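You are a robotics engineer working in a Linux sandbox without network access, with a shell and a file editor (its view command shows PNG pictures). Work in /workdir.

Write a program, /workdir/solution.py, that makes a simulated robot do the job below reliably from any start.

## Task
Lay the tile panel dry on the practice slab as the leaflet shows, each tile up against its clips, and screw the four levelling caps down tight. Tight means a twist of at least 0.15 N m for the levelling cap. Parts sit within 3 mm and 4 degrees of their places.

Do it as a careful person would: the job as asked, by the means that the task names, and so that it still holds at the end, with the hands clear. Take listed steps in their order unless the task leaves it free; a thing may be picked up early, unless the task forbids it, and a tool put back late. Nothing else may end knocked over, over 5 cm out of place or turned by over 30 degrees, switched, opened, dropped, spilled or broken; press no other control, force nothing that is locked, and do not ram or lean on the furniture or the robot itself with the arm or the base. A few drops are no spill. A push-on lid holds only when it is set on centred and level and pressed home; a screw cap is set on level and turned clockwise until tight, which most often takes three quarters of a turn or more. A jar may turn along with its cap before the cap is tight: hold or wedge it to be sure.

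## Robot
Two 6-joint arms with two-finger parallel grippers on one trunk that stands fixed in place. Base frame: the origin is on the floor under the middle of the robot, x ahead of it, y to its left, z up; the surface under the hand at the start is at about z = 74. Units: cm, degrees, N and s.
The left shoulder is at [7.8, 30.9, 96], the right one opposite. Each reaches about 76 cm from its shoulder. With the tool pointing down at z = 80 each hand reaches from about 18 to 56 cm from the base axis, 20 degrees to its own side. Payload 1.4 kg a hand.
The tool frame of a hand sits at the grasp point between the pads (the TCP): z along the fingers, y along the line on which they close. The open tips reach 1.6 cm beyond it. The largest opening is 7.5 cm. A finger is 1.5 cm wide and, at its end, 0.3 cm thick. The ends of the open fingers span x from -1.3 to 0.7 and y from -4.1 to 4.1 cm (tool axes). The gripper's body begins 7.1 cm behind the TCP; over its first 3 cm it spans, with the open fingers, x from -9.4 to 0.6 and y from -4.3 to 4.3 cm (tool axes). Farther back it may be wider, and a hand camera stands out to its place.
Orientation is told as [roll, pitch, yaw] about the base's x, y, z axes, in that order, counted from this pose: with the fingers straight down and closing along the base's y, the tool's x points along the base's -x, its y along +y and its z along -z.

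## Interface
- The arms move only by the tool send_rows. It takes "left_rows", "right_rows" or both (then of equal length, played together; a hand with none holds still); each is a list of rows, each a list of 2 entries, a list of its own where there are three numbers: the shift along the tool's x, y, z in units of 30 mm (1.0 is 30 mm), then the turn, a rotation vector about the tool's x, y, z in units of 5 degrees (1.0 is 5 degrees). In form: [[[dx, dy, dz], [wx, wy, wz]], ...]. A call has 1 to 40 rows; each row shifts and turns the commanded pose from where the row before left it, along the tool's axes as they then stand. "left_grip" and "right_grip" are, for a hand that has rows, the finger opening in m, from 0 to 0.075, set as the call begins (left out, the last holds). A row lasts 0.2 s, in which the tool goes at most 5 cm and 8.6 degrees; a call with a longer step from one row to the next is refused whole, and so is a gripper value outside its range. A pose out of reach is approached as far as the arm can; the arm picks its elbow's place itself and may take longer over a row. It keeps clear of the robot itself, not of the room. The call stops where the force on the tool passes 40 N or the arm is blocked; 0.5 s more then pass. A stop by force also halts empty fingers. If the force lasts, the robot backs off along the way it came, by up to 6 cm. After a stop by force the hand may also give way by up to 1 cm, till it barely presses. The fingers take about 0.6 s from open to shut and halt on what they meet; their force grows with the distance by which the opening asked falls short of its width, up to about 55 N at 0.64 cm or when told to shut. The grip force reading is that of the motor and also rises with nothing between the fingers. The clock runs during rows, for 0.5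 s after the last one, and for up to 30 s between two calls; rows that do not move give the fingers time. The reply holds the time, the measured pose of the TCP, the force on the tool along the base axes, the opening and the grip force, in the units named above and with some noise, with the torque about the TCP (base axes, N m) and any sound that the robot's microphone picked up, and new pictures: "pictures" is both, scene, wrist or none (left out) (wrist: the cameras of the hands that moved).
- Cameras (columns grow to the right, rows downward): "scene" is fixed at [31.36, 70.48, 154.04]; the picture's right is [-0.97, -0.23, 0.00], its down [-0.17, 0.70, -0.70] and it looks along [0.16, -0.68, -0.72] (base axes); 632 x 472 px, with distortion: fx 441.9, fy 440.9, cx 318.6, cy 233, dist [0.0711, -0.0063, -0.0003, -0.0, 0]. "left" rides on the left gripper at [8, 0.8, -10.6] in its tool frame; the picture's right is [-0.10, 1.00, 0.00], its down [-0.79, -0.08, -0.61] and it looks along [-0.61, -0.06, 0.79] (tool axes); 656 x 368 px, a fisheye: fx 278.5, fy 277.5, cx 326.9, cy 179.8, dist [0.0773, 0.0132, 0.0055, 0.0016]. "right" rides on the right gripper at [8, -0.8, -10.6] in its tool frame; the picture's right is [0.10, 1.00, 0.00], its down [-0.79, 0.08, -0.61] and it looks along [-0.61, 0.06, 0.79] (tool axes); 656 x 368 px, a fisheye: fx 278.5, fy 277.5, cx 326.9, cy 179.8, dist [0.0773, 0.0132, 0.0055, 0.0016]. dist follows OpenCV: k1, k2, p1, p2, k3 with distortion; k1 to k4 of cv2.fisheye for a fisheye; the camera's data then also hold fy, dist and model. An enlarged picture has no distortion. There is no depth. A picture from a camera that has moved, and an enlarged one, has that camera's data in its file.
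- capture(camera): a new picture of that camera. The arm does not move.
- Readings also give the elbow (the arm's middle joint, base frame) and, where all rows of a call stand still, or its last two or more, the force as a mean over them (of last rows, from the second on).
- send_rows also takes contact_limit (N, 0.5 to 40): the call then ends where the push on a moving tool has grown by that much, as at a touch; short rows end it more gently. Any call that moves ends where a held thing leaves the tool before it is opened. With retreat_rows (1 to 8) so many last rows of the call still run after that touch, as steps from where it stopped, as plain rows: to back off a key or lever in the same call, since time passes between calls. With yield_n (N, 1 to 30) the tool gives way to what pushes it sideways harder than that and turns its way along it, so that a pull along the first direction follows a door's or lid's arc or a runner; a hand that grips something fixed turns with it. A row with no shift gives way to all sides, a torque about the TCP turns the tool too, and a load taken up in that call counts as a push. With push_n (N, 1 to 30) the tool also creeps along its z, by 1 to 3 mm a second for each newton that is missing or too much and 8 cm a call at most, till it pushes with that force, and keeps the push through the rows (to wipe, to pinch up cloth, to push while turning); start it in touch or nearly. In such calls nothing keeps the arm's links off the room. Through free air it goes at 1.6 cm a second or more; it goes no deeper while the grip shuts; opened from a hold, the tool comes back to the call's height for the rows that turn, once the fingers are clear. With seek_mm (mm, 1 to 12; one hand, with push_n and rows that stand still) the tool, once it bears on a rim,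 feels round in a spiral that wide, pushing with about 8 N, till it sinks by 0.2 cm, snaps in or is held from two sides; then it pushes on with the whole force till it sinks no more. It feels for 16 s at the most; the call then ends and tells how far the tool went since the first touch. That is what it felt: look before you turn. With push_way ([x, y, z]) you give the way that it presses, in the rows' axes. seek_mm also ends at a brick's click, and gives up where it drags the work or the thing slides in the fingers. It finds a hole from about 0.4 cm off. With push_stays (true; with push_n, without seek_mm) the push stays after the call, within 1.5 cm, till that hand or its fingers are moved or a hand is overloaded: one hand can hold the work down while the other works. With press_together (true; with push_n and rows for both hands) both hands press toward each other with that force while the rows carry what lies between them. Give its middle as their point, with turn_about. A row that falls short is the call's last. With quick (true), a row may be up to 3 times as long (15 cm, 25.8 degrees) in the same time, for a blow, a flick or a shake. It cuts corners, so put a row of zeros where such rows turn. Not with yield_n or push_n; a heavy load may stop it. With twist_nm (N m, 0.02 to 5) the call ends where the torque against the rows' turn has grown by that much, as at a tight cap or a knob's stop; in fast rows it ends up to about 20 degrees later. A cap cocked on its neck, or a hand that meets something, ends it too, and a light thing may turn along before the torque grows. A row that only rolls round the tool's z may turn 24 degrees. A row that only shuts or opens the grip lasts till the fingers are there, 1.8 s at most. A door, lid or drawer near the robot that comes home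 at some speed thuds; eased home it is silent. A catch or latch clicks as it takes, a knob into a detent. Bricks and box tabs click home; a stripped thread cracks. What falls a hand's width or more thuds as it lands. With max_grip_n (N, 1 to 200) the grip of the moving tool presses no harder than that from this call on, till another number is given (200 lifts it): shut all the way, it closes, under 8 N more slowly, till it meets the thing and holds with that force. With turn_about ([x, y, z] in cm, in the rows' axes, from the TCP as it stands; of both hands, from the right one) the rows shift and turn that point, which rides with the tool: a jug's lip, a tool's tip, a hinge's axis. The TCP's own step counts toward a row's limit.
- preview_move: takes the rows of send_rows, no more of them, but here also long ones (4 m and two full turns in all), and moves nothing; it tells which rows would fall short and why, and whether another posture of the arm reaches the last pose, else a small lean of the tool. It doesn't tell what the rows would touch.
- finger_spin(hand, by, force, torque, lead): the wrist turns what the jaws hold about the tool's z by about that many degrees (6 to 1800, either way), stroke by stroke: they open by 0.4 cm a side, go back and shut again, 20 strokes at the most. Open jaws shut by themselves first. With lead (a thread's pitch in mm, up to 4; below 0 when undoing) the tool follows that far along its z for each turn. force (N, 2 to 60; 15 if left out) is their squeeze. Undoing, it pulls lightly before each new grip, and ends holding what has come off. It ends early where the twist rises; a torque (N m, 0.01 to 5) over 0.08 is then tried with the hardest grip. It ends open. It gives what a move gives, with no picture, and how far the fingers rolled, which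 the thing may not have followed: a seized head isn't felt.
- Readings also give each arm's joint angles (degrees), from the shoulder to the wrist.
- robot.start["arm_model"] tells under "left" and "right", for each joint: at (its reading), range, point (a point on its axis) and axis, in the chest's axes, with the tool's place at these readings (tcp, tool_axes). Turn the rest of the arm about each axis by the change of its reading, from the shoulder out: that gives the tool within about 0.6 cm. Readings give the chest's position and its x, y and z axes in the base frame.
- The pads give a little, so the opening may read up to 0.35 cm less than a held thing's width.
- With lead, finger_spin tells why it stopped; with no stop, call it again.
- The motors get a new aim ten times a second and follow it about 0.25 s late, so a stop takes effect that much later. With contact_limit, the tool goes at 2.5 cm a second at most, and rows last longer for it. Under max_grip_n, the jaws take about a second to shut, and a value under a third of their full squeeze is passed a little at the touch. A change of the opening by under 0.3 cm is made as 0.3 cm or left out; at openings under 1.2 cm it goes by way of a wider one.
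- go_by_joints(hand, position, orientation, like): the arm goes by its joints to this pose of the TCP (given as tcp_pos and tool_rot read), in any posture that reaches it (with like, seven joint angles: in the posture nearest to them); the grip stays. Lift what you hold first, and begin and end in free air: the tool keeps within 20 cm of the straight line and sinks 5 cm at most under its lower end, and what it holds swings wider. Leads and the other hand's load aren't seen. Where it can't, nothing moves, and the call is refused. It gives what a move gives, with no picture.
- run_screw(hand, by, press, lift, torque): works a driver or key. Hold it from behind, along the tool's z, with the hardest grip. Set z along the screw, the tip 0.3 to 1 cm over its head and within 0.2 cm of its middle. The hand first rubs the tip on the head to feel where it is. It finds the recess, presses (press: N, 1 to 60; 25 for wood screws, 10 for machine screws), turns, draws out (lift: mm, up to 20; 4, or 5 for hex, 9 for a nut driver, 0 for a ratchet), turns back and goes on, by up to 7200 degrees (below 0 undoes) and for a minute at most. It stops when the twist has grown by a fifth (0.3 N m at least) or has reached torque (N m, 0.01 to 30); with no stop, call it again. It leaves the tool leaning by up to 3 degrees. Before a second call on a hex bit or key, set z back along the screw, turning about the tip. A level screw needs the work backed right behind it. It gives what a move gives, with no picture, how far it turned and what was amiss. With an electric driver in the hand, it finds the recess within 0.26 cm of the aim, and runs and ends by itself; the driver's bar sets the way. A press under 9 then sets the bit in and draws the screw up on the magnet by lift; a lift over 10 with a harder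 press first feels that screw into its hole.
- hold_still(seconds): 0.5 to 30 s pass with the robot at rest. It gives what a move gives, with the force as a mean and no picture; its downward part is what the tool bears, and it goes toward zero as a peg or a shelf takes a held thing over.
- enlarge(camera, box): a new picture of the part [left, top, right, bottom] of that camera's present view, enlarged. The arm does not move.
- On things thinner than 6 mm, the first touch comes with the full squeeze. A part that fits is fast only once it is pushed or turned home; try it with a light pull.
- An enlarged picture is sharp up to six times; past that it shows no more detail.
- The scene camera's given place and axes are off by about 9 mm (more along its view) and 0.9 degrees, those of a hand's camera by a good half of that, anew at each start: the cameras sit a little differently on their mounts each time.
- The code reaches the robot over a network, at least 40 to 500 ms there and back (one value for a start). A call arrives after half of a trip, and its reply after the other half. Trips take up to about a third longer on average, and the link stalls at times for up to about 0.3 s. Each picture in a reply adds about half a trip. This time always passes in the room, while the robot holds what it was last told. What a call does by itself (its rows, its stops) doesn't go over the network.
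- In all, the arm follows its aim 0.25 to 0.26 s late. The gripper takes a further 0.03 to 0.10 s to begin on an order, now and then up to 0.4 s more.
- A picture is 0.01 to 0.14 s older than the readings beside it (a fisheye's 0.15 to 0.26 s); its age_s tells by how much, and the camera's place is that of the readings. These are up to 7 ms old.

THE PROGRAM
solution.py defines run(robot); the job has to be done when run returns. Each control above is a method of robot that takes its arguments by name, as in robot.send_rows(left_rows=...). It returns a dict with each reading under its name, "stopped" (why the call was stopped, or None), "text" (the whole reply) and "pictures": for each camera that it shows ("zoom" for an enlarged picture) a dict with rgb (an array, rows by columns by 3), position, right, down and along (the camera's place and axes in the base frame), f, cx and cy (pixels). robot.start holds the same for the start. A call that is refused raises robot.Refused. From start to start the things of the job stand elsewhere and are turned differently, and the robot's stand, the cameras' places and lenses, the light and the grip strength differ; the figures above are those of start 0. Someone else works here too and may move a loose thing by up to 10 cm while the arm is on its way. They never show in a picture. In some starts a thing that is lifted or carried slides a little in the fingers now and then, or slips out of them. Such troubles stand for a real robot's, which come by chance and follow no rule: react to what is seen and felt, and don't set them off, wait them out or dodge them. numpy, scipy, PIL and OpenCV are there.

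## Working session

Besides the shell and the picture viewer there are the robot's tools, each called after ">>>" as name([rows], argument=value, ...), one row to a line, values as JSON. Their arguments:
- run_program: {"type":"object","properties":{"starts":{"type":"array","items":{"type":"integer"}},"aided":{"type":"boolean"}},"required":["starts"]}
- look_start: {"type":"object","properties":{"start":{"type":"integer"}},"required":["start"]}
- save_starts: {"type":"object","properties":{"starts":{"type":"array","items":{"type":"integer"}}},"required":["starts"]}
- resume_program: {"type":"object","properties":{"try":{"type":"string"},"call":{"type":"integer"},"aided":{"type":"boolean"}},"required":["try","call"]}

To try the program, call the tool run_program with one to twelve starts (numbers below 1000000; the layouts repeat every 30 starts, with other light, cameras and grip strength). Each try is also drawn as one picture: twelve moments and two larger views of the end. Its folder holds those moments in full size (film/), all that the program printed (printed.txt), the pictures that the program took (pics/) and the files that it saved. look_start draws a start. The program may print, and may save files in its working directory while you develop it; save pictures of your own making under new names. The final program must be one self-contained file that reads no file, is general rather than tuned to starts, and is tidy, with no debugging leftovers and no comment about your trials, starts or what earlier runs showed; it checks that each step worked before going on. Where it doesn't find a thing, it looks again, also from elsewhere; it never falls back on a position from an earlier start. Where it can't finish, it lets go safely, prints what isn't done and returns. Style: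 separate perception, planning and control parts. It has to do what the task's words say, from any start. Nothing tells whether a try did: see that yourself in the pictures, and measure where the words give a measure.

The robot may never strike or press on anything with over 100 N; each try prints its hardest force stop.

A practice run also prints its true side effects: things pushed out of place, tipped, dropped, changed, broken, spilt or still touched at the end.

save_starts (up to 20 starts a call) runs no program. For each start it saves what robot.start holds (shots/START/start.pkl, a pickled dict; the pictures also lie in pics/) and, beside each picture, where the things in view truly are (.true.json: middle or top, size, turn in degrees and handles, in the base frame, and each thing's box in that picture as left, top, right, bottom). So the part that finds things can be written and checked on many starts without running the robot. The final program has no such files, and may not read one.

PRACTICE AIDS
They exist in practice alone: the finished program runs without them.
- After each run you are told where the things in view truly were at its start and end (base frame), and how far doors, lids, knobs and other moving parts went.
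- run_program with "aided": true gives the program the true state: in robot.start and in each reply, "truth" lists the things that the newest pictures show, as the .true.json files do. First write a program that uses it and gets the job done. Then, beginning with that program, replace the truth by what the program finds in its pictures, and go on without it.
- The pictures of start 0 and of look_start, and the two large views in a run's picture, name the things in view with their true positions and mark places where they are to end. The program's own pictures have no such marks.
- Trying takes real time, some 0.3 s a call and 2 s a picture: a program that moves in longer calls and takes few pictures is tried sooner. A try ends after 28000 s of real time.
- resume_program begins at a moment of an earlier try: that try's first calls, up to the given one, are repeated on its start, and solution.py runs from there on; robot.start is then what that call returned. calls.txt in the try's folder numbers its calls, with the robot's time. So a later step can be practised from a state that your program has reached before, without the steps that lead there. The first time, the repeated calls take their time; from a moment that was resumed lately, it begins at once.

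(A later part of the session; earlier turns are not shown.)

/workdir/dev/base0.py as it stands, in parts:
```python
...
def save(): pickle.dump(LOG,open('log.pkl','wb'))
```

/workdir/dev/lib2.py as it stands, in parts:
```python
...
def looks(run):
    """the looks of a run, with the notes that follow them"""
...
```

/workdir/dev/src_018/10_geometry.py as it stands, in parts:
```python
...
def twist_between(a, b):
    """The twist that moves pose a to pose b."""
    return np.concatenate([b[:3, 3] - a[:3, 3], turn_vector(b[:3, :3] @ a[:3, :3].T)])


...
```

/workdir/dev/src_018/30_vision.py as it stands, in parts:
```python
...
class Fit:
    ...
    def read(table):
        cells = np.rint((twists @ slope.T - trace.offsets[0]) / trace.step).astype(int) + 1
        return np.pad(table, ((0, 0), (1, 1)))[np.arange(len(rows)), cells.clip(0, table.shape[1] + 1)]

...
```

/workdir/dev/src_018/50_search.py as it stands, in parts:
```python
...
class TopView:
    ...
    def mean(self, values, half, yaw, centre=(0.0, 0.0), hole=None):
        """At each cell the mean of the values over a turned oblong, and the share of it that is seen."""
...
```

```bash
cd /workdir/dev; cat src/60_room* src/62_grips*
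```

```text
# =============================================================================
# Planning: where the hand has room, and what the arms reach
# =============================================================================

HOPELESS = 30.0
HAND_BODY = np.array([(x, y, z) for x in np.linspace(-9.4, 0.6, 8) for y in np.linspace(-4.3, 4.3, 7) for z in (-7.1, -10.1)
                      if x in (-9.4, 0.6) or abs(y) == 4.3]
                     + [(x, y, z) for x, z in ((9.0, -9.84), (10.5, -11.8), (5.0, -10.5)) for y in (-2.0, -0.7, 0.7, 2.0)]
                     + [(x - 4.4, y, z) for depth in (-14.0, -19.0) for x, y, z in ring(4.8, depth, 10)])


@functools.lru_cache(maxsize=64)
def finger_points(closed, opened):
    """Points along the edges of the fingers, over all the way between two openings."""
    sections = np.array(FINGER_SECTIONS[::-1]).T
    points = []
    for z in np.r_[np.linspace(FINGER_TIP, -1.4, 8), np.linspace(-2.0, -5.0, 5)]:
        least, greatest, thickness = (np.interp(z, sections[0], column) for column in sections[1:])
        ys = np.linspace(closed / 2 + 0.1, opened / 2 + thickness, 3 if z > -1 else 2)
        points += [(x, side * y, z) for x in np.linspace(least, greatest, 3 if z > 1 else 2) for y in ys for side in (1, -1)]
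    return np.array(points)


class Terrain:
    """The height of whatever lies about, as maps that are grown sideways by several margins.

    The boards are not looked for: their level counts everywhere, except round a part to be taken
    that is seen to lie lower."""

    CELL, LOW, HIGH = 0.15, np.array([-36.0, -68.0]), np.array([30.0, 66.0])
    MARGINS = (0.0, 0.1, 0.35, 0.7, 1.6)

    def __init__(self, parts, taken=None):
        heights = np.full(np.ceil((self.HIGH - self.LOW) / self.CELL).astype(int), BOARD_Z, np.float32)
        self._raise(heights, Part(SLAB, np.eye(4)))
        for centres, half, depth in (POCKETS, POCKET_HALF, POCKET_DEPTH), (GROOVES, GROOVE_HALF, GROOVE_DEPTH):
            for centre in centres:
                heights[self._patch(np.array(oblong(*half, 0.0, centre)))[0]] = -depth
        for part in parts:
            self._raise(heights, part)
        if taken is not None:
            self._sink(heights, taken)
        self.maps = np.stack([cv2.dilate(heights, cv2.getStructuringElement(cv2.MORPH_ELLIPSE, (size, size)))
                              for size in (2 * round(margin / self.CELL) + 1 for margin in self.MARGINS)])

    def _cells(self, points):
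        return ((np.clip(points[..., :2], self.LOW, self.HIGH - self.CELL) - self.LOW) / self.CELL).astype(int)

    def _patch(self, corners, border=0.0):
        """The cells round some points, and where they lie."""
        low, high = self._cells(corners.min(axis=0) - border), self._cells(corners.max(axis=0) + border) + 1
        cells = np.s_[low[0]:high[0], low[1]:high[1]]
        return cells, (np.stack(np.mgrid[cells], -1) + 0.5) * self.CELL + self.LOW

    def _raise(self, heights, part):
        for solid in part.kind.shape.solids:
            cells, places = self._patch(apply(part.pose, solid.corners))
            planes = solid.planes @ inverse(part.pose)
            slope = np.where(np.abs(planes[:, 2]) < 1e-4, 1e-4, planes[:, 2])
            levels = -(places @ planes[:, :2].T + planes[:, 3]) / slope
            top, bottom = levels[..., slope > 0].min(axis=-1), levels[..., slope < 0].max(axis=-1)
            heights[cells] = np.where(top > bottom, np.maximum(heights[cells], top), heights[cells])

    def _sink(self, heights, part):
        corners = apply(part.pose, part.kind.shape.corners)
        patch, lowest = heights[self._patch(corners, 3.0)[0]], corners[:, 2].min()
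        ground = (patch == BOARD_Z) | (patch < lowest + 0.15)
        patch[ground] = np.minimum(patch[ground], lowest)

    def heights(self, points, margin=0.0):
        cells = self._cells(points)
        return self.maps[self.MARGINS.index(margin)][cells[..., 0], cells[..., 1]]

    def gaps(self, poses, points, margins):
        """For each margin and each pose, the least height over the terrain of points that ride with it."""
        poses = np.float32(poses)
        placed = np.float32(points) @ poses[:, :3, :3].transpose(0, 2, 1) + poses[:, None, :3, 3]
        cells = self._cells(placed)
        index = cells[..., 0] * self.maps.shape[2] + cells[..., 1]
        return [(placed[..., 2] - self.maps[self.MARGINS.index(margin)].take(index)).min(axis=1) for margin in margins]

    def crowding(self, tools, closed, opened):
        """A cost for how near the hand comes to things, at each of some poses."""
        touch, close, near = (np.clip(-gap, 0, 1) for gap in self.gaps(tools, finger_points(closed, opened), (0.1, 0.35, 0.7)))
        body, round_body = self.gaps(tools, HAND_BODY, (0.7, 1.6))
        front = (tools[:, 0, :3] @ HAND_BODY[::5].T).max(axis=1) + tools[:, 0, 3]
        return (45 * touch + 2.0 * np.minimum(4 * close, 1) + 0.5 * np.minimum(4 * near, 1) + 40 * np.clip(0.6 - body, 0, 1)
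                + np.clip(1 - round_body / 2.2, 0, 1) ** 2 + (np.maximum(front - BACK_OF_BENCH, 0) / 4) ** 2)


def strain(calibration, tools):
    """A cost for how near poses of the tool bring an arm to the ends of its joints, or to a barred posture."""
    joints = calibration.rough_joints(tools)
    spare = np.minimum(joints - LOWEST_JOINTS, HIGHEST_JOINTS - joints)
    cost = (np.maximum(1 - spare / (12, 12, 18, 10, 25, 12), 0) ** 2).sum(axis=-1) * 1.5
    for posture in calibration.linkage.barred:
        cost += 5 * np.exp(-(((joints - posture) / (10, 10, 14, 20, 25, 50)) ** 2).sum(axis=-1))
    return np.where(spare.min(axis=-1) > 4.0, cost, np.inf)


def viewpoint(calibration, point, distance, yaw, tilt, roll=0.0):
    """A pose from which the hand's camera sees a point, turned as nearly as asked as the arm allows."""
    options = list(itertools.product((0, -20, 20, -40, 40), (0, -10, 10, 20, 30), (0, 3, 6, 10, 15, 20)))
    inward = unit((calibration.base[:3, :3] @ calibration.linkage.shoulder + calibration.base[:3, 3] - point) * (1, 1, 0))
    tools = []
    for more_yaw, more_tilt, back in options:
        rotation = tool_rotation(yaw + more_yaw, tilt + more_tilt, roll)
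        position = point + inward * back - rotation @ (calibration.camera()[:3, 3] + distance * unit((-0.37, 0, 0.93)))
        tools.append(pose(np.maximum(position, (-np.inf, -np.inf, 6.5)), rotation))
    costs = strain(calibration, np.array(tools)) + ((np.array(options) / (30, 18, 6)) ** 2).sum(axis=1)
    return tools[np.argmin(costs)] if np.isfinite(costs.min()) else None


def passage(calibration, terrain, start, goal, points, headroom=1.3):
    """Postures from one to another, raised so that points that ride with the tool clear the terrain."""
    count = 3 + int(np.abs(goal - start).max() / 4)
    postures = np.linspace(start, goal, count)
    for _ in range(2):
        tools = np.array([calibration.tool(posture, 0.0) for posture in postures])
        lifts = ndimage.maximum_filter1d(np.maximum(headroom - terrain.gaps(tools, points, (1.6,))[0], 0), 3)
        for posture, lift in zip(postures, lifts):
            posture += np.degrees(lift / (calibration.linkage.levers(posture)[1] + 40)) * np.array([0, -1, 0, 1, 0, 0])
    return [*np.minimum(postures, HIGHEST_JOINTS - 2), goal]


# =============================================================================
# Planning: how parts can be held, and where they go
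# =============================================================================

@functools.cache
def symmetries(kind):
    """The turns that leave a part looking the same."""
    turns = [flat_pose((0, 0, 0), yaw) for yaw in range(0, 360, 15 if kind is CAP else 180)]
    if kind is TRIM:
        turns += [turned_about(p, X_AXIS * 180, kind.shape.centre) for p in turns]
    return np.array(turns)


@dataclass(eq=False)
class Grip:
    """The tool's pose in a part's frame, and the part's width between the pads."""
    tool: np.ndarray
    width: float
    cost: float = 0.0

    def opening(self, gap):
        """An opening that leaves a gap on either side; the jaws make no narrow opening exactly."""
        return min(max(self.width + 2 * gap, 1.3), WIDEST_OPENING)


def pinch(yaw, tilt, point, width, cost=0.0, tips=None):
    """A grip with the middle of the pads at a point or, if given, with the fingertips at that height."""
    rotation = tool_rotation(yaw, tilt)
    tool = pose(point - rotation[:, 2] * 0.8, rotation)
    if tips is not None:
        tool[2, 3] += tips - apply(tool, [(-0.6, 0, FINGER_TIP), (0.6, 0, FINGER_TIP)])[:, 2].min()
    return Grip(tool, width, cost + min(max(abs(tilt - 10) - 12, 0) / 25, 1.3) ** 2)


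@functools.cache
def grips(kind):
    tilts = (-15, 0, 10, 20, 30, 38, 46)
    if kind.sort == "tile":
        return [pinch(90, tilt, (0, along, 0), 5.0, (along / 4) ** 2, 0.2) for tilt in tilts for along in (-3, -1.5, 0, 1.5, 3)]
    if kind is TRIM:
        pairs = list(itertools.product(tilts, range(-6, 7, 2)))
        upright = [pinch(0, tilt, (along, 0, 0), 1.0, (along / 4.5) ** 2, 0.6) for tilt, along in pairs]
        lying = [pinch(0, tilt, (along, 0, 0), 1.3, (along / 4.5) ** 2, -0.3) for tilt, along in pairs]
        return upright + [Grip(pose(kind.shape.centre, turn(X_AXIS * 90)) @ grip.tool, grip.width, grip.cost) for grip in lying]
    tilts += (58, 72, 90, 110, 122, 128, 134, 140, 160, 180, -30, -40, -50, -70, -90, -110, -130, -155)
    if kind is CLIP:
        options = [pinch(yaw, tilt, (0, 0, height), width, cost + abs(height - 2.2))
                   for yaw, width, cost in ((90, 0.29, 0.0), (0, 1.46, 0.3)) for tilt in tilts for height in (2.2, 2.6)]
        options += [pinch(yaw, tilt, (0, 0, 0.1), width, 1.5) for yaw, width in ((90, 3.0), (0, 3.6))
                    for tilt in tilts if abs(tilt) > 60]
    else:
        options = [pinch(0, tilt, (0, 0, height), width, cost) for tilt in tilts
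                   for height, width, cost in ((2.4, 2.6, 0.0), (2.9, 2.6, 0.6), (0.3, 3.76, 1.5))]
    return [grip for grip in options
            if kind.shape.distance(apply(grip.tool, finger_points(grip.width, grip.width))).min() > 0.04]


@functools.cache
def approaches(kind, grip):
    """The tool's poses in the part's frame from which a grip comes about, and their costs.
    A trim may be taken with the hand rolled over, for reach: it squares up between the pads."""
    tools, costs = [grip.tool], [0.0]
    for roll in (12, -12, 22, -22, 32, -32) if kind is TRIM else ():
        down = -UP if grip.width < 1.1 else Y_AXIS
        rolled = turned_about(grip.tool, X_AXIS * roll, kind.shape.centre)
        deepest = (apply(rolled, finger_points(grip.width, grip.opening(0.65))) @ down).max()
        tools.append(shifted(rolled, down * ((kind.shape.corners @ down).max() - 0.15 - deepest)))
        costs.append(0.6 + abs(roll) / 12)
    return np.array(tools), np.array(costs)


@dataclass
class Stage:
    """A part's pose on its way, the point on which it bears there, and the way it is pushed against its guides."""
    pose: np.ndarray
    point: np.ndarray
    push: np.ndarray


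@dataclass(eq=False)
class Way:
    """How a part comes to rest: from that height down to its first stage, then on through the others.
    A way that binds the part can't be gone back."""
    stages: list
    height: float
    rest: np.ndarray
    cost: float = 0.0
    binds: bool = False

    @property
    def poses(self):
        return np.array([shifted(self.stages[0].pose, UP * self.height)] + [stage.pose for stage in self.stages])


def straight_down(end, rest):
    return Way([Stage(end, end[:3, 3], np.zeros(3))], 2.0, rest)


def edge_first(rest, half, toward, steps, height, cost=0.0):
    """A way on which a part leans toward a corner of its place, touches down a little short of it
    and slides up to the guides there. Each step has the leans toward x and toward y, and by how
    much the part is short in x and in y."""
    toward, stages = np.array([*toward, 0.0]), []
    corner, guided = toward * (*half, 0.0), np.array([*steps[0][1], 0.0]) > 0
    for leans, short in steps:
        leans, short = np.array([*leans, 0.0]), np.array([*short, 0.0])
        leaning = turned_about(rest, np.cross(UP, toward * leans), rest[:3, 3] + corner)
        stages.append(Stage(shifted(leaning, -toward * short), rest[:3, 3] + corner * (leans > 0) - toward * short,
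                            toward * (guided & (short == 0))))
    return Way(stages, height, rest, cost)


@dataclass(eq=False)
class Place:
    """Where a part belongs, and the ways of bringing it there. outward points to where a tile that
    has to be pushed up to its clips comes from. It is faulty if its part seems amiss and can't be put right."""
    name: str
    kind: Kind
    pose: np.ndarray
    ways: list
    outward: np.ndarray = None
    part: Part = None
    tries: int = 0
    rejections: int = 0
    tight: bool = False
    faulty: bool = False

    def error(self, part):
        """The twist from this place to a part."""
        turns = [turn_vector(rotation @ self.pose[:3, :3].T) for rotation in (part.pose @ symmetries(self.kind))[:, :3, :3]]
        return np.r_[part.centre - apply(self.pose, self.kind.shape.centre), min(turns, key=norm)]

    def levelled(self, part):
        """The pose that a part has if it lies level between the guides of this place, and its spread."""
        free = np.array([self.outward is not None, False, self.kind is CAP, False, False, self.kind is not TRIM])
        sigmas = np.where(free, (0.2, 0.2, 0.4, 0.2, 0.2, 1.5), (0.09, 0.08, 0.06, 0.2, 0.2, 0.4))
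        return moved(self.pose, self.error(part) * free), spread_of(sigmas[:3], sigmas[3:])

    def excess(self, part):
        """By how much a part's errors pass their limits. A cap may stand anywhere on its thread.
        Where a part can't be got to sit better, the task's own limits will do."""
        error, limits = self.error(part), SEATING_LIMITS[self.kind.sort]
        if self.kind is CAP:
            error[2] -= np.clip(error[2], 0, THREAD_LENGTH)
        return np.abs(error) - (limits if self.rejections < 3 else np.maximum(limits, TASK_LIMITS))

    def admits(self, part):
        return bool((self.excess(part) < 0).all())

    def is_plain(self, part):
        """Whether a part has been measured well enough to tell if it sits in this place."""
        excess, sigmas = self.excess(part), np.sqrt(np.diag(part.spread))
        return (excess > 2 * sigmas).any() or (excess < -sigmas).all()

    def gap(self, part):
        """How far a tile that lies flat in line with its clips has to be pushed to be up against them."""
        error = self.error(part)
        if self.outward is None or np.any(np.abs(error) > (2.0, 0.45, 0.3, 2.0, 3.0, 10.0)):
            return 0.0
        return error[:3] @ self.outward + 4.5 * math.radians(abs(error[5]))

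    def borders(self, other):
        return other is not self and norm(other.pose[:2, 3] - self.pose[:2, 3]) < 8


CORNERS = list(itertools.product((1, -1), repeat=2))
SEATING_LIMITS = {"trim": (0.22, 0.22, 0.2, 8.0, 0.9, 1.5), "clip": (0.17, 0.17, 0.2, 2.4, 2.4, 3.5),
                  "tile": (0.27, 0.28, 0.23, 1.7, 2.6, 3.0), "cap": (0.45, 0.45, 0.4, 10.0, 10.0, 180.0)}
TASK_LIMITS = (0.3, 0.3, 0.3, 4.0, 4.0, 4.0)
FINGER_ROOM, LARGEST_GAP = 0.7, 0.15


def trim_place(x, y):
    """A trim comes in from the outer side of its groove, where no tile can be in its way."""
    rest = flat_pose((x, y, -GROOVE_DEPTH))
    steps = [((1.3, 15), (0.35, 0.28)), ((1.3, 15), (0, 0.28)), ((0, 15), (0, 0.28)), ((0, 14), (0, 0)), ((0, 3), (0, 0))]
    ways = [edge_first(rest, (7.85, 0.5), corner, steps, 2.0) for corner in CORNERS if corner[1] * y < 0]
    return Place(f"the edge trim at y = {y:.0f}", TRIM, rest, ways)


def clip_place(x, y):
    rest = flat_pose((x, y, -POCKET_DEPTH))
    ways = [edge_first(rest, (1.5, 1.8), corner, [(leans, (0.36, 0.36)), (leans, (0, 0))], 2.0, (max(leans) - 6) / 15)
            for corner in CORNERS for leans in ((6, 6), (13, 6), (6, 13))]
    return Place(f"the clip at x = {x:.0f}, y = {y:.0f}", CLIP, rest, ways)


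def tile_place(kind, row, column):
    """Tiles of the middle row go down between the clips' straps. The others are set down a little
    farther out, where a finger has room, and are then pushed up to their clips.
    A tile whose inner edge is raised has no guide to slide against."""
    rest = flat_pose((row * ROW_PITCH, column * TILE_PITCH, 0.0))
    start, ends = shifted(rest, X_AXIS * row * FINGER_ROOM), [-column] if column else (1, -1)
    rolls = [(1, 0)] + [(side, roll) for side in (1, -1) for roll in ((7, 14, 20) if row else (6,))]
    ways = []
    for end, (side, roll) in itertools.product(ends, rolls):
        unguided = side == row and roll > 0
        steps = [((roll, 0), (0, 0.04))] * 3 if unguided else [((roll, 7), (0, 0.33)), ((roll, 7), (0, 0)), ((roll, 0.5), (0, 0))]
        ways.append(edge_first(start, (2.5, 5.0), (side, end), steps, 2.2 if row else 3.6, roll / 12 + 0.3 * unguided))
    name = f"the {kind.name} in the {('near', 'middle', 'far')[row + 1]} row at y = {rest[1, 3]:.0f}"
    return Place(name, kind, shifted(rest, -X_AXIS * row * 0.05), ways, X_AXIS * row if row else None)


def cap_place(x, y):
    """A cap is set on its thread and given a first turn."""
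    rest = flat_pose((x, y, TILE_THICKNESS))
    top = rest[:3, 3] + UP * THREAD_LENGTH
    stages = [Stage(flat_pose(top, yaw), top, np.zeros(3)) for yaw in (0, -50)]
    return Place(f"the cap at x = {x:.0f}, y = {y:.0f}", CAP, rest, [Way(stages, 1.5, stages[-1].pose, binds=True)])


def leaflet_steps():
    """The places of each step, in the leaflet's order."""
    rows = (0, (WHITE, BLACK, WHITE)), (1, (GREEN, WHITE, GREEN)), (-1, (GREEN, WHITE, GREEN))
    return [[trim_place(*groove) for groove in GROOVES], [clip_place(*pocket) for pocket in POCKETS],
            *([tile_place(kind, row, column) for kind, column in zip(kinds, (1, 0, -1))] for row, kinds in rows),
            [cap_place(*pocket) for pocket in POCKETS]]
```

```bash
cd /workdir/dev; cat t64.py t65.py t66.py t67.py t68.py lib2.py; ls ../runs | tail -30
```

```text
exec(open('/workdir/dev/lib2.py').read())
run=sys.argv[1]
for d in looks(run):
    if int(sys.argv[2])<=d['n']<=int(sys.argv[3]):print(d['n'],d['hand'],d['ok'],np.array(d['fit']) if d['fit'] else None,'corr',twist_between(d['pred'],d['tool']),desc(d['tool']))
exec(open('/workdir/dev/lib2.py').read())
# gathers the inspections of runs: t65.py OUT RUNS
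PL=[p for st in leaflet_steps() for p in st];out=[]
for run in sys.argv[2:]:
    run=os.path.basename(run);L=tlooks(run);cur=None;known={}
    for i,d in enumerate(L):
        for p in d['true']:
            for j,pl in enumerate(PL):
                if pl.kind is p.kind and norm(p.pose[:2,3]-pl.pose[:2,3])<2.5:known[j]=(d['n'],p.pose,p.tilt)
        r=[t for t in d['notes'] if t.get('tag')=='rest']
        if not r:
            if d['ok'] or any(t.get('tag')=='grip' for t in d['notes']):cur=None
            continue
        j=min(range(len(PL)),key=lambda j:norm(PL[j].pose-r[0]['place'])+100*(PL[j].kind.name!=r[0]['kind']))
        if cur is None or cur['place']!=j or d['n']-cur['looks'][-1]['n']>7 or len(cur['looks'])>=5:
            cur=dict(run=run,place=j,looks=[],true=known.get(j));out.append(cur)
        cur['looks'].append({k:v for k,v in d.items() if k!='true'})
        if known.get(j) and known[j][0]==d['n']:cur['true']=known[j]
pickle.dump(out,open(sys.argv[1],'wb'));print(len(out))
exec(open('/workdir/dev/lib2.py').read())
# replays inspections: t66.py IN OUT [step]
import io
class R_:
    n=0
    def note(s,**k):pass
REC=R_()
class Out(Exception):pass
class A:side=1
class L(Lookout):
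    def __init__(s,looks):s.q=list(looks);s.scene=Scene();s.busy=[A()];s.used=0
    def nearest_arm(s,p):return A()
    def view(s,*a,**k):
        if not s.q:raise Out()
        s.used+=1;return mklook(s.q.pop(0))
    look=view
def replay(c,v=False):
    PL=[p for st in leaflet_steps() for p in st];pl=PL[c['place']];h=L(c['looks'])
    P=h.scene.parts=[Part(KINDS[k],p,spread_of(.1,1),1,x) for k,p,x in c['looks'][0]['parts']]
    part=min((p for p in P if p.kind is pl.kind),key=lambda p:norm(p.pose[:3,3]-pl.pose[:3,3]));placed=part.placed
    try:
        with contextlib.redirect_stdout(sys.stdout if v else io.StringIO()):r=h.inspect(pl,part,True)
        done=True
    except Out:r,done=pl.admits(part),False
    tp=c['true'];te=None
    if tp:
        te=pl.error(Part(pl.kind,tp[1]));te[3]=min(tp[2]%180,180-tp[2]%180);te[4]=0
    return dict(run=c['run'],n=c['looks'][0]['n'],sort=pl.kind.sort,name=pl.name,placed=placed,r=r,done=done,used=h.used,have=len(c['looks']),err=pl.error(part),true=te,age=tp and c['looks'][0]['n']-tp[0],gap=pl.gap(part),outward=pl.outward is not None,credit=part.credit)
if __name__=='__main__':
    C=pickle.load(open(sys.argv[1],'rb'));t0=time.time()
    o=[replay(c) for c in C if len(sys.argv)<4 or leaflet_steps and any(w in ([p for st in leaflet_steps() for p in st][c['place']].name) for w in sys.argv[3:])]
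    pickle.dump(o,open(sys.argv[2],'wb'));print(len(o),time.time()-t0)
import pickle,sys,numpy as np
np.set_printoptions(precision=2,suppress=True,linewidth=190)
R=sum((pickle.load(open(f'/tmp/{sys.argv[1]}_{x}.pkl','rb')) for x in 'ab'),[])
for sort in('trim','clip','tile','cap'):
    S=[r for r in R if r['sort']==sort and r['true'] is not None and (sort!='cap' or r['age']<=0)]
    if not S:continue
    def good(r):
        t=r['true'];return max(abs(t[0]),abs(t[1]))<.21 and (abs(t[2])<.16 or sort=='cap') and t[3]<2.5 and (abs(t[5])<3.5 or sort=='cap')
    def bad(r):
        t=r['true'];return max(abs(t[0]),abs(t[1]))>.32 or (abs(t[2])>.25 and sort!='cap') or t[3]>3.5
    G=[r for r in S if good(r)];B=[r for r in S if bad(r)]
    E=np.array([r['err']-r['true']*(1,1,1,0,0,1) for r in G])
    print(sort,'good',len(G),'looks %.2f'%np.mean([r['used'] for r in G]),'undecided',sum(not r['done'] for r in G),'rejected',sum(not r['r'] for r in G),'| bad',len(B),'accepted',sum(bool(r['r']) for r in B),'rms',np.sqrt((E**2).mean(0)))
    if len(sys.argv)>2:
        for r in G:
            if not r['r']:print('   FA',r['run'],r['n'],r['name'][4:],r['placed'],r['r'],r['done'],r['used'],r['err'],r['true'][:3])
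        for r in B:
            if r['r']:print('   MISS',r['run'],r['n'],r['name'][4:],r['placed'],r['done'],r['used'],r['err'],r['true'],r['age'])
exec(open('/workdir/dev/t66.py').read().split("if __name__")[0])
# credits of the level and the best free hypothesis in each look of inspections of a sort
C=pickle.load(open(sys.argv[1],'rb'));PL=[p for st in leaflet_steps() for p in st];o=[]
for c in C:
    pl=PL[c['place']]
    if pl.kind.sort!=sys.argv[3] or c['true'] is None:continue
    for d in c['looks']:
        l=mklook(d);part=min((p for p in l.parts if p.kind is pl.kind),key=lambda p:norm(p.pose[:3,3]-pl.pose[:3,3]));oth=[p for p in l.parts if p is not part]
        a=Scene.judge(pl.kind,*pl.levelled(part),l,oth,.25,.3)
        fr=[Scene.judge(pl.kind,g,sp,l,oth,.25) for g,sp in [(part.pose,spread_of(.25,2.5))]+[(x,spread_of(.5,5)) for x in leant(pl.kind,part.pose,[(r,0,0) for r in (0,45,-45,90)])]]
        b=max(fr,key=lambda p:p.credit)
        o.append((c['run'],d['n'],c['true'][2],c['looks'][0]['n']-c['true'][0],a.credit,pl.error(a),b.credit,pl.error(b),unrest(b,oth)))
pickle.dump(o,open(sys.argv[2],'wb'))
exec(open('/workdir/dev/lib.py').read())
KINDS={k.name:k for k in STOCK}
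def looks(run):
    """the looks of a run, with the notes that follow them"""
    R=records(run);o=[];pics=[]
    for e in R:
        if e[0]=='note':
            n=e[1]
            if n.get('tag')=='look':o.append(dict(n,n=e[2],pics=pics[-n['nv']:],notes=[]))
            elif o and e[2]==o[-1]['n']:o[-1]['notes'].append(n)
        elif e[0] not in('refused','start'):pics+=list(e[2]['pictures'].values())
    return o
def mklook(d):
    l=Look([View(dict(p,rgb=cv2.imread(p['file'])[...,::-1].copy()),d['grey']) for p in d['pics']],d['eye'],d['tool'],d['w'],d['ok'])
    l.parts=[Part(KINDS[k],p,spread_of(.1,1),1,pl) for k,p,pl in d['parts']];return l
def show(run,ns,out,view=-1,cols=3,sc=.6,dots=True):
    L=looks(run);ims=[]
    for n in ns:
        d=min(L,key=lambda d:abs(d['n']-n));l=mklook(d);v=l.views[view];im=img(v)
        for t in d['notes']:
            if 'pose' in t and dots:drawres(im,KINDS[t['kind']],t['pose'],l,v,[p for p in l.parts if norm(p.pose[:3,3]-t['pose'][:3,3])>1.5])
        im=im[::-1,::-1].copy();cv2.putText(im,str(d['n']),(5,25),0,.9,(255,255,0),2);ims.append(im)
    mont(ims,cols,out,sc)
import json
KN={'black brick tile':BLACK,'white brick tile':WHITE,'green brick tile':GREEN,'levelling clip':CLIP,'edge trim':TRIM,'levelling cap':CAP}
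def things(s):return json.load(open(glob.glob(f'/workdir/shots/{s%30}/pics/*scene.true.json')[0]))['things']
def slab_at(s):
    c=[t for t in things(s) if 'cap' in t['name']][0]['centre'];return np.array([c[0]-12,c[1]-41,76.2])
def true_parts(s):
    S=slab_at(s);o=[]
    for t in things(s):
        k=KN[t['name']];h={'tile':1.0,'clip':3.2,'trim':1.3,'cap':3.4}[k.sort]
        p=Part(k,flat_pose(np.array(t['centre'])-S-UP*h/2,t['yaw']+90));p.tilt=t['tilt'];p.t=t;o.append(p)
    return o
def truths(run):
    o={}
    for e in records(run):
        if e[0] not in('note','refused') and e[2].get('truth'):o[e[2]['_n']]=[t for t in e[2]['truth'] if t['name'] in KN]
    return o
def slab_of(run):
    s=int(run.split('start')[1])%30;return np.array(SL[s]+(76.2,))
SL={5:(50,-1),13:(50,4),15:(55,4),17:(50,-11),21:(50,9),22:(50,-6),1:(50,4),3:(50,4),6:(55,4),8:(50,-11),9:(50,-11),11:(45,4),12:(55,9),14:(45,-11),16:(45,-1),19:(50,-6),26:(55,-6),28:(50,4),0:(55,-1),2:(55,-6),4:(50,-1),7:(55,-1),10:(55,-6),18:(50,4),20:(50,-6),25:(50,-1),29:(50,4),24:(45,4)}
H={'tile':1.0,'clip':3.2,'trim':1.3,'cap':3.4}
def tparts(T,S):
    o=[]
    for t in T:
        k=KN[t['name']];p=Part(k,flat_pose(np.array(t['centre'])-S-UP*H[k.sort]/2,t['yaw']+90),spread_of(.1,1));p.tilt=t['tilt'];o.append(p)
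    return o
def tlooks(run):
    TR=truths(run);S=slab_of(run);L=looks(run)
    for d in L:
        T=TR.get(d['n']-d['nv']+1) or TR.get(d['n']) or [];d['true']=tparts(T,S)
    return L
def desc(T):
    y=T[:3,1];return f'{T[:3,3].round(1)} yaw{math.degrees(math.atan2(-y[0],y[1])):.0f} t{math.degrees(math.asin(-T[2,0])):.0f} r{math.degrees(math.asin(y[2])):.0f}'
016_start26
016_start28
016_start3
016_start6
016_start8
016_start9
017_start30
017_start32
017_start34
017_start36
017_start37
017_start39
017_start40
017_start48
017_start49
017_start50
017_start55
017_start59
018_start60
018_start61
018_start65
018_start66
018_start67
018_start69
018_start73
018_start75
018_start77
018_start81
018_start82
018_start89
```

```bash
cd /workdir/dev; cat src/64_routes* src/66_pushes* rec.py
```

```text
# =============================================================================
# Planning: which arm takes a part how, and where it is set down in between if it has to be
# =============================================================================

PICK_GAPS, RELEASE_GAP, RELAY_COST = ((0.65, 0.0), (0.25, 1.0)), 0.2, 2.0


def backed_off(tools, height):
    """Poses above others, in the plane of the pads."""
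    closing = tools[..., :3, 1]
    return shifted(tools, unit(UP - closing * closing[..., 2:]) * height)


def pick_hover(tools):
    return backed_off(tools, 5.0)


def unlikeness(tools, tool):
    """How much poses differ from one; a cm counts like ten degrees."""
    return np.linalg.norm((tools - tool) * (4, 4, 4, 1), axis=(-2, -1))


def pick_costs(calibration, terrain, tools, grip, gap):
    costs = np.maximum(strain(calibration, tools), strain(calibration, pick_hover(tools))) + tools[..., 2, 1] ** 2
    costs[tools[..., 2, 2] > -0.4] = np.inf
    possible = np.isfinite(costs)
    costs[possible] += terrain.crowding(tools[possible], grip.width, grip.opening(gap))
    return costs


def put_costs(calibration, terrain, tools, grip):
    """Costs of ways, given by the tool's poses along them in the last axis but two."""
    costs = strain(calibration, tools).max(axis=-1)
    possible = np.isfinite(costs)
    costs[possible] += terrain.crowding(tools[possible][:, -1], grip.width, grip.opening(RELEASE_GAP))
    return costs


def spare_spots(part, terrain, loose):
    """Poses in which a part can rest on the slab or on laid tiles, and a cost for each.
    They had better keep clear of some loose parts."""
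    shape, lying = part.kind.shape, part.kind.sort in ("cap", "clip") and lean_of(part.pose) > 60
    rotations = [turn(UP * yaw) for yaw in range(0, 180, {"cap": 180, "clip": 45}.get(part.kind.sort, 30))]
    rotations += [turn(UP * yaw) @ part.pose[:3, :3] for yaw in range(0, 360, 30) if lying]
    spots, costs = [], []
    for rotation in rotations:
        skin = (shape.skin[0] - shape.centre) @ rotation.T
        bottom = ((shape.corners - shape.centre) @ rotation.T)[:, 2].min()
        for x, y in itertools.product(np.arange(-8.5, 9, 2.83), np.arange(-13.5, 14, 3.0)):
            under = terrain.heights(skin + (x, y, 0))
            level = under.max()
            if (-0.1 < level < TILE_THICKNESS + 0.25 and (under > level - 0.15).mean() > 0.8
                    and terrain.heights(skin + (x, y, 0), 0.7).max() < level + 0.15):
                spots.append(pose((x, y, level - bottom) - rotation @ shape.centre, rotation))
                near = any(other.distance(skin + (x, y, level)).min() < 3 for other in loose)
                costs.append(0.7 * (level > 0.5) + 0.5 * (under < level - 0.15).mean() + 4 * near)
    return np.array(spots).reshape(-1, 4, 4), np.array(costs)


def release_leans(kind):
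    """Leans from which a part falls onto its underside when it is let go, with their costs."""
    angles = {"tile": (12,), "trim": (15, 30), "clip": (20, 38), "cap": (15, 28)}[kind.sort]
    axes = {"tile": (X_AXIS, Y_AXIS), "trim": (X_AXIS,), "clip": (X_AXIS, Y_AXIS), "cap": (Y_AXIS,)}[kind.sort]
    leans = []
    for axis, angle, sign in itertools.product(axes, angles, (1, -1)):
        leaning = pose(rotation=turn(axis * angle * sign))
        leans.append((shifted(leaning, UP * (0.1 - apply(leaning, kind.shape.corners)[:, 2].min())), 1.0 + angle / 20))
    return leans


@dataclass
class Pick:
    arm: object
    grip: Grip
    tool: np.ndarray
    opening: float
    cost: float


def grip_made(part, pick, tool, opening):
    """The grip that has come about where the fingers have shut with the tool at this pose.
    The part has squared up between the pads; a trim's width tells on which of its sides."""
    planned = inverse(pick.grip.tool)
    centre = apply(planned, part.kind.shape.centre)
    found = turned_about(planned, Y_AXIS * twist_between(np.eye(4), inverse(tool) @ pick.tool)[4], centre)
    found, width = shifted(found, (apply(inverse(tool), part.centre) - centre) * (1, 0, 1)), pick.grip.width
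    if part.kind is TRIM and (opening > 1.03) != (width > 1.1):
        found, width = leant(TRIM, found, [X_AXIS * 90])[0], 2.3 - width
    return Grip(inverse(found), width)


@dataclass
class Put:
    """poses: those of the way, turned as the part is held."""
    way: Way
    poses: np.ndarray
    cost: float
    is_final: bool


class Route:
    """The best means of bringing one part to a place: straight there, or over spare spots from
    which the other arm, or another grip, takes it on."""

    def __init__(self, arms, part, place, scene):
        self.arms, self.part, self.place, self.scene = arms, part, place, scene
        self.turns, self.holds = symmetries(part.kind), list(itertools.product(arms, grips(part.kind)))
        self.terrain = Terrain(scene.others(part))
        self.breadth, self.leans = 0, [(np.eye(4), 0.0)]
        self.spots, self.spot_costs, self.onward = np.zeros((0, 4, 4)), np.zeros(0), np.zeros(0)
        self.direct = self.remaining = np.array([self._to_place(*hold)[0].min() for hold in self.holds])
        self.picks = self._picks()

    def _picks(self, begun=None):
        """For each hold the best way to take the part: like the pick that is begun, unlike those that have failed."""
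        terrain, letdowns, picks = Terrain(self.scene.others(self.part), self.part), self.scene.letdowns_at(self.part), []
        for arm, grip in self.holds:
            tools, extras = approaches(self.part.kind, grip)
            tools = self.part.pose @ self.turns[:, None] @ tools
            if begun is not None:
                extras = extras + np.minimum(unlikeness(tools, begun.tool) / 2 + (arm is not begun.arm), 1.0)
            for letdown in letdowns:
                extras = extras + 0.5 + (letdown.hand == arm.hand) * (0.3 + 2.5 * np.exp(-(unlikeness(tools, letdown.tool) / 2.5) ** 2))
            options = [(pick_costs(arm.calibration, terrain, tools, grip, gap) + extras + extra, gap) for gap, extra in PICK_GAPS]
            costs, gap = min(options, key=lambda option: option[0].min())
            picks.append(Pick(arm, grip, tools[lowest_at(costs)], grip.opening(gap), costs.min() + grip.cost))
        return picks

    def _to_place(self, arm, grip):
        """Costs and tool poses by way and turn."""
        ways = self.place.ways
        tools = np.array([way.poses for way in ways])[:, None] @ (self.turns @ grip.tool)[:, None]
        return put_costs(arm.calibration, self.terrain, tools, grip) + [[way.cost] for way in ways], tools

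    def _to_spots(self, arm, grip):
        """Costs and final tool poses by spot, lean and turn."""
        upright = self.spots[:, 2, 2] > 0.9
        tools = self.spots[:, None, None] @ (self.turns @ np.array([lean for lean, _ in self.leans])[:, None] @ grip.tool)
        costs = put_costs(arm.calibration, self.terrain, np.stack([shifted(tools, UP * 2), tools], -3), grip)
        costs[~upright, 1:] = np.inf
        return costs + [[cost] for _, cost in self.leans], tools

    def _from_spots(self, arm, grip):
        tools = self.spots[:, None] @ (self.turns @ grip.tool)
        return pick_costs(arm.calibration, self.terrain, tools, grip, PICK_GAPS[0][0]).min(axis=1) + grip.cost

    def widen(self, cost):
        """Where a cost is too high, allows for relays first and then for letting go at a lean.
        Works out for each spare spot, and from that for each hold, the cost of the rest of the way.
        Gives whether anything has been allowed for."""
        if self.breadth == 2 or cost < (RELAY_COST + 1.5, 9.0)[self.breadth]:
            return False
        self.breadth += 1
        if self.breadth == 1:
            loose = [other for other in self.scene.others(self.part) if not other.placed and over_slab(other.centre)]
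            self.spots, self.spot_costs = spare_spots(self.part, self.terrain, loose)
        else:
            self.leans += release_leans(self.part.kind)
        if len(self.spots):
            taking = np.array([self._from_spots(*hold) for hold in self.holds])
            leaving = np.array([self._to_spots(*hold)[0].min(axis=(1, 2)) for hold in self.holds])
            for _ in range(4):
                self.onward = (taking + self.remaining[:, None]).min(axis=0) + self.spot_costs + RELAY_COST
                self.remaining = np.minimum(self.direct, (leaving + self.onward).min(axis=1))
        return True

    @property
    def cost(self):
        return min(pick.cost + remaining for pick, remaining in zip(self.picks, self.remaining))

    def pick(self):
        """The best way to take the part; None if there is none."""
        costs = [pick.cost + remaining for pick, remaining in zip(self.picks, self.remaining)]
        return self.picks[np.argmin(costs)] if min(costs) < HOPELESS else None

    def renew(self, begun):
        """The best pick after a closer look; the one that is begun is kept unless another is much better."""
        self.terrain, self.picks = Terrain(self.scene.others(self.part)), self._picks(begun)
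        return self.pick()

    def put(self, arm, grip, aside=False):
        """The best way to set the part down from a hold, if asked on a spare spot; None if there is none."""
        costs, tools = self._to_place(arm, grip)
        costs += HOPELESS * aside
        best = lowest_at(costs)
        put = Put(self.place.ways[best[0]], tools[best] @ inverse(grip.tool), costs[best], True)
        if len(self.spots):
            costs, tools = self._to_spots(arm, grip)
            costs += np.minimum(self.onward, 20.0)[:, None, None]
            best = lowest_at(costs)
            if costs[best] < put.cost:
                way = straight_down(tools[best] @ inverse(grip.tool), self.spots[best[0]])
                put = Put(way, way.poses, costs[best], False)
        if self.widen(put.cost - 0.5):
            return self.put(arm, grip, aside)
        return put if put.cost < 2 * HOPELESS else None


def best_route(arms, candidates, scene, place):
    """The cheapest route to a place for any of some parts."""
    routes = [Route(arms, part, place, scene) for part in candidates]
    handiest = min(routes, key=lambda route: min(pick.cost for pick in route.picks))
    for _ in range(2):
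        handiest.widen(min(route.cost for route in routes))
    return min(routes, key=lambda route: route.cost)


# =============================================================================
# Planning: pushing a part along with both fingertips
# =============================================================================

PUSH_RUN_UP = 0.5


@dataclass
class Push:
    """tool: the pose at which the fingers just touch the part."""
    arm: object
    tool: np.ndarray
    direction: np.ndarray
    opening: float
    cost: float


def plan_push(arms, terrain, point, direction, opening, heights):
    """Fingers side by side behind a point of a part's side, which reaches over these heights."""
    sections = np.array(FINGER_SECTIONS[::-1]).T
    zs = np.arange(FINGER_TIP, -2.0, -0.05)
    profile = np.concatenate([np.c_[np.interp(zs, sections[0], xs), 0 * zs, zs] for xs in sections[1:3]])
    yaw, pushes = math.degrees(math.atan2(direction[1], direction[0])), []
    for arm, about, tilt in itertools.product(arms, (0, 180), (-15, 0, 10, 20, 27, 34, 40, 46, 49, 52)):
        rotation = tool_rotation(yaw + about, tilt)
        points = profile @ rotation.T
        lift = heights[0] - points[:, 2].min()
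        front = (points[points[:, 2] + lift < heights[1]] @ direction).max()
        tool = pose((*(point - direction * front)[:2], lift), rotation)
        start = shifted(tool, -direction * PUSH_RUN_UP)
        overhang = max(tilt if about else 42 - tilt, 0)
        cost = (strain(arm.calibration, np.array([start, shifted(start, UP * 3), shifted(tool, direction * 1.5)])).max()
                + terrain.crowding(start[None], opening, opening)[0] + (overhang / 35) ** 2 + max(tilt - 25, 0) / 40)
        pushes.append(Push(arm, tool, direction, opening, cost))
    best = min(pushes, key=lambda push: push.cost)
    return best if best.cost < HOPELESS else None


# =============================================================================
# Planning: turning a cap, stroke by stroke
# =============================================================================

STROKE_STEP, LONGEST_STROKE = 10, 180
CAP_GRIP_HEIGHT = 2.4


@dataclass
class Stroke:
    """A clockwise turn by an angle about the upright axis through a cap's foot.
    tool is the pose at which it begins for a cap that is right down."""
    arm: object
    foot: np.ndarray
    tool: np.ndarray
    angle: float
    opening: float
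    cost: float

    @property
    def grip_point(self):
        return apply(inverse(self.tool), self.foot + UP * CAP_GRIP_HEIGHT)

    def height_of(self, cap):
        return float(np.clip(cap.pose[2, 3] - self.foot[2], 0, THREAD_LENGTH))

    def at(self, angle, height):
        """The tool's pose for a cap at that height; the fingertips stay clear of its flange."""
        return shifted(turned_about(self.tool, -UP * angle, self.foot), UP * max(height, 0.2))

    def angle_of(self, tool):
        return self.angle / 2 - twist_between(self.at(self.angle / 2, 0.0), tool)[5]

    def arc(self, start, end, height, pitch=0.0):
        angles = np.linspace(start, end, 2 + int(abs(end - start) / STROKE_STEP))[1:]
        return [self.at(angle, height - pitch * (angle - start) / 360) for angle in angles]


def plan_stroke(arms, parts, foot):
    """The stroke that is longest without straining the arm or crowding the hand."""
    terrain = Terrain([part for part in parts if norm(part.centre[:2] - foot[:2]) > 1])
    turns, strokes = np.array([flat_pose(foot, yaw) for yaw in range(200, -201, -STROKE_STEP)]), []
    for arm, tilt, gap in itertools.product(arms, (0, 10, 17, 24, 31, 38, 46, 52), (0.55, 0.35)):
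        grip = pinch(0, tilt, (0, 0, CAP_GRIP_HEIGHT), 2.6)
        tools, opening = turns @ grip.tool, grip.opening(gap)
        costs = np.maximum(*(strain(arm.calibration, shifted(tools, UP * height)) for height in (0.0, THREAD_LENGTH + 3)))
        costs += terrain.crowding(tools, grip.width, opening) + tilt / 100 + 0.55 - gap
        for steps in range(3, LONGEST_STROKE // STROKE_STEP + 1):
            worst = np.lib.stride_tricks.sliding_window_view(costs, steps + 1).max(axis=1)
            strokes.append(Stroke(arm, foot, tools[worst.argmin()], steps * STROKE_STEP, opening, worst.min() + 16 / steps))
    best = min(strokes, key=lambda stroke: stroke.cost)
    return best if best.cost < HOPELESS else None


# ---- dev recorder
import pickle as _pk,copy as _cp,time as _tm,os as _os,datetime as _dt
_T0=_dt.datetime.now();_LIMIT=100*60
def _real():return (_dt.datetime.now()-_T0).total_seconds()
class _Enough(BaseException):pass
np.set_printoptions(precision=2,suppress=True,linewidth=170)
def desc(T):
    y=T[:3,1];return f'{T[:3,3].round(1)} yaw{math.degrees(math.atan2(-y[0],y[1])):.0f} t{math.degrees(math.asin(-T[2,0])):.0f} r{math.degrees(math.asin(y[2])):.0f}'
_ARM=('aim','joints','slack','goal','opening','bend')
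class _Rec:
    def __init__(s,robot):
        s._r=robot;s.Refused=robot.Refused;s.start=robot.start;s._f=open('rec.pkl','wb');s.n=0;s.t=0;s._put('start',{},robot.start)
    def _put(s,name,kw,r):
        r=dict(r);r['pictures']={k:{a:b for a,b in p.items() if a!='rgb'} for k,p in r.get('pictures',{}).items()}
        if name=='start':s._start=r
        _pk.dump((name,kw,r),s._f);s._f.flush()
    def note(s,**kw):_pk.dump(('note',kw,s.n),s._f);s._f.flush()
    def checkpoint(s,job):
        h=job.hands;P=job.scene.parts;print(f'-- #{s.n} t {s.t:.0f} real {_real():.0f} cpu {_tm.process_time():.0f}')
        if h.held is None:s.note(tag='ck',start=s._start,n=s.n,busy=[a.hand for a in h.busy],
            arms=[dict({k:getattr(a,k) for k in _ARM},cal=(a.calibration.state,a.calibration.spread,a.calibration.base),grey=a.eye.grey,lag=(a.lag.weights,a.lag.spread)) for a in h.arms],
            parts=[(p.kind.name,p.pose,p.spread,p.credit,p.placed) for p in P],places=[(P.index(p.part) if p.part in P else None,p.tries,getattr(p,'tight',False)) for p in job.places])
    def restore(s,ck):
        s.start=s._start=ck['start'];job=Job(s);h=job.hands;K={k.name:k for k in STOCK}
        for a,d in zip(h.arms,ck['arms']):
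            for k in _ARM:setattr(a,k,d[k])
            a.calibration.state,a.calibration.spread,a.calibration.base=d['cal'];a.eye.grey=d['grey'];a.eye.knows_slab=True;a.lag.weights,a.lag.spread=d['lag']
        h.busy=[a for a in h.arms if a.hand in ck['busy']];job.scene.parts=P=[Part(K[p[0]],*p[1:]) for p in ck['parts']]
        for p,(i,t,tight) in zip(job.places,ck['places']):p.part=None if i is None else P[i];p.tries=t;p.tight=tight
        return job
    def __getattr__(s,name):
        f=getattr(s._r,name)
        def g(**kw):
            if _real()>_LIMIT:raise _Enough()
            try:r=f(**kw)
            except s.Refused as e:
                _pk.dump(('refused',kw,str(e)),s._f);raise
            s.n+=1;s.t=r.get('time',s.t);s._put(name,kw,r);return r
        return g
_run=run
def run(robot):
    global REC
    REC=_Rec(robot)
    import sys;out=sys.stdout;sys.stdout=open('log.txt','w',buffering=1)
    try:_run(REC)
    except _Enough:print('TIME LIMIT')
    finally:
        print(f'END #{REC.n} t {REC.t:.0f} real {_real():.0f} cpu {_tm.process_time():.0f}');sys.stdout=out;print(''.join(open('log.txt').readlines()[-2:])[-260:])
```

```bash
cd /workdir/dev; cat > t69.py <<'EOF'
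exec(open('/workdir/dev/lib2.py').read())
rows=[]
for run in sorted(glob.glob('/workdir/runs/01[78]_*')):
    run=os.path.basename(run)
    for d in looks(run):
        c=twist_between(d['pred'],d['tool']);rows.append((d['eye'][2,3],d['ok'],*c,*(d['fit'] or (0,0)),d['n'],int(run.split('start')[1])))
R=np.array(rows);np.save('/tmp/lk.npy',R)
for lo,hi in((0,3),(3,4),(4,5),(5,6),(6,7),(7,8),(8,10),(10,13),(13,40)):
    S=R[(R[:,0]>=lo)&(R[:,0]<hi)];K=S[S[:,1]>0]
    if len(K):print(lo,hi,len(S),len(K),'rms',np.sqrt((K[:,2:8]**2).mean(0)),'max',np.abs(K[:,2:5]).max(0),'agr',K[:,8:10].mean(0))
print(R[(R[:,1]>0)&(np.abs(R[:,2:5]).max(1)>.25)&(R[:,0]<12)])
EOF
python3 t69.py
```

```text
0 3 1 1 rms [0.23 0.28 0.04 0.07 0.04 0.33] max [0.23 0.28 0.04] agr [0.88 0.4 ]
3 4 23 20 rms [0.08 0.23 0.05 0.1  0.13 0.15] max [0.18 0.46 0.12] agr [0.84 0.29]
4 5 25 23 rms [0.06 0.16 0.05 0.11 0.14 0.09] max [0.13 0.44 0.15] agr [0.85 0.26]
5 6 89 69 rms [0.18 0.13 0.16 0.11 0.09 0.11] max [1.15 0.54 0.88] agr [0.9  0.25]
6 7 97 81 rms [0.06 0.07 0.07 0.07 0.09 0.09] max [0.17 0.18 0.31] agr [0.93 0.23]
7 8 187 170 rms [0.07 0.08 0.04 0.06 0.08 0.09] max [0.31 0.31 0.15] agr [0.94 0.22]
8 10 580 517 rms [0.05 0.07 0.04 0.06 0.09 0.08] max [0.42 0.42 0.21] agr [0.96 0.24]
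10 13 1235 1147 rms [0.05 0.06 0.03 0.05 0.07 0.07] max [0.32 0.38 0.15] agr [0.97 0.28]
13 40 3100 3055 rms [0.09 0.1  0.05 0.07 0.08 0.05] max [1.97 2.38 0.66] agr [0.98 0.3 ]
[[  8.74   1.    -0.12  -0.27   0.02  -0.1    0.09  -0.29   0.99   0.44 241.    30.  ]
 [  3.76   1.    -0.18   0.33   0.     0.15   0.01   0.33   0.74   0.38  64.    32.  ]
 [  6.1    1.    -0.09  -0.15   0.31   0.07  -0.24  -0.02   0.76   0.18 114.    32.  ]
 [ 11.92   1.     0.04  -0.28  -0.01  -0.03   0.03  -0.22   1.     0.1  496.    32.  ]
 [  2.98   1.    -0.23   0.28  -0.04   0.07   0.04   0.33   0.88   0.4   62.    34.  ]
 [  8.18   1.    -0.42   0.2    0.19  -0.19  -0.24  -0.22   0.84   0.25 280.    36.  ]
 [  8.88   1.    -0.19  -0.35   0.05  -0.15   0.12  -0.4    1.     0.48  81.    37.  ]
 [  7.14   1.    -0.2    0.3    0.02   0.11  -0.02   0.29   1.     0.35  87.    39.  ]
 [  9.51   1.    -0.04  -0.26  -0.02  -0.09   0.16  -0.18   0.99   0.39 116.    39.  ]
 [ 11.39   1.     0.26   0.38  -0.04   0.1    0.29   0.32   0.83   0.43 254.    39.  ]
 [  5.44   1.     1.15   0.49  -0.88   0.29   0.38   0.13   0.67   0.51 544.    39.  ]
 [  3.32   1.    -0.13   0.27   0.07   0.11  -0.04   0.24   0.77   0.4   63.    40.  ]
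 [  7.7    1.    -0.31   0.12   0.15  -0.1   -0.09  -0.27   0.88   0.42 386.    40.  ]
 [  3.4    1.     0.06   0.42   0.03   0.04   0.08  -0.33   0.66   0.37 401.    40.  ]
 [ 11.23   1.     0.12  -0.27   0.02  -0.07   0.    -0.27   0.98   0.39 129.    48.  ]
 [  7.73   1.    -0.25   0.27  -0.05   0.06   0.08   0.32   0.99   0.39  63.    49.  ]
 [  4.84   1.     0.08  -0.3   -0.11   0.25   0.57  -0.11   0.95   0.2  317.    49.  ]
 [  7.42   1.    -0.27   0.28  -0.05  -0.01   0.06   0.37   0.98   0.38  64.    50.  ]
 [  9.16   1.    -0.11  -0.27   0.05  -0.15   0.04  -0.24   0.99   0.46  83.    55.  ]
 [  5.37   1.    -0.12   0.3   -0.02   0.13  -0.01   0.28   0.87   0.32 235.    60.  ]
 [  8.17   1.     0.13   0.26  -0.     0.02  -0.     0.35   1.     0.26 328.    65.  ]
 [  6.21   1.     0.05   0.05   0.26   0.2   -0.24   0.02   0.86   0.28 236.    66.  ]
 [  5.16   1.     0.14   0.11   0.26  -0.16  -0.22   0.26   0.76   0.24 277.    66.  ]
 [ 11.74   1.     0.03  -0.28  -0.03  -0.05   0.1   -0.22   0.98   0.11 411.    67.  ]
 [  7.1    1.    -0.2    0.31   0.04   0.15  -0.01   0.28   1.     0.37  62.    69.  ]
 [  3.72   1.     0.14   0.39   0.01   0.03  -0.07  -0.06   0.73   0.45 272.    69.  ]
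 [  3.94   1.     0.08   0.32   0.02   0.04   0.03  -0.1    0.75   0.46 287.    69.  ]
 [  4.02   1.     0.08   0.39   0.02   0.08  -0.05   0.02   0.8    0.44 299.    69.  ]
 [  5.54   1.     0.78   0.54  -0.83   0.15   0.19   0.22   0.76   0.44 677.    69.  ]
 [ 10.51   1.    -0.32   0.21   0.1    0.01  -0.37  -0.34   0.85   0.34 235.    73.  ]
 [  9.74   1.     0.08  -0.32   0.    -0.04   0.03  -0.28   0.93   0.38 116.    75.  ]
 [  8.47   1.    -0.13   0.42  -0.08  -0.24  -0.01  -0.35   0.81   0.49 134.    75.  ]
 [ 11.01   1.    -0.32   0.1    0.12  -0.03  -0.39  -0.33   0.98   0.37 225.    75.  ]
 [  5.48   1.     0.05   0.25  -0.06  -0.01   0.08   0.02   0.83   0.42 265.    75.  ]
 [  3.83   1.     0.13   0.42  -0.11   0.07   0.12   0.01   0.75   0.42 373.    75.  ]
 [  7.69   1.    -0.21   0.3    0.01   0.11   0.03   0.33   0.94   0.38  63.    77.  ]
 [  3.95   1.     0.09   0.46   0.01  -0.1    0.03   0.15   0.86   0.42 273.    77.  ]
 [  4.     1.     0.04   0.44  -0.02  -0.03   0.04   0.17   0.84   0.42 300.    77.  ]]
```

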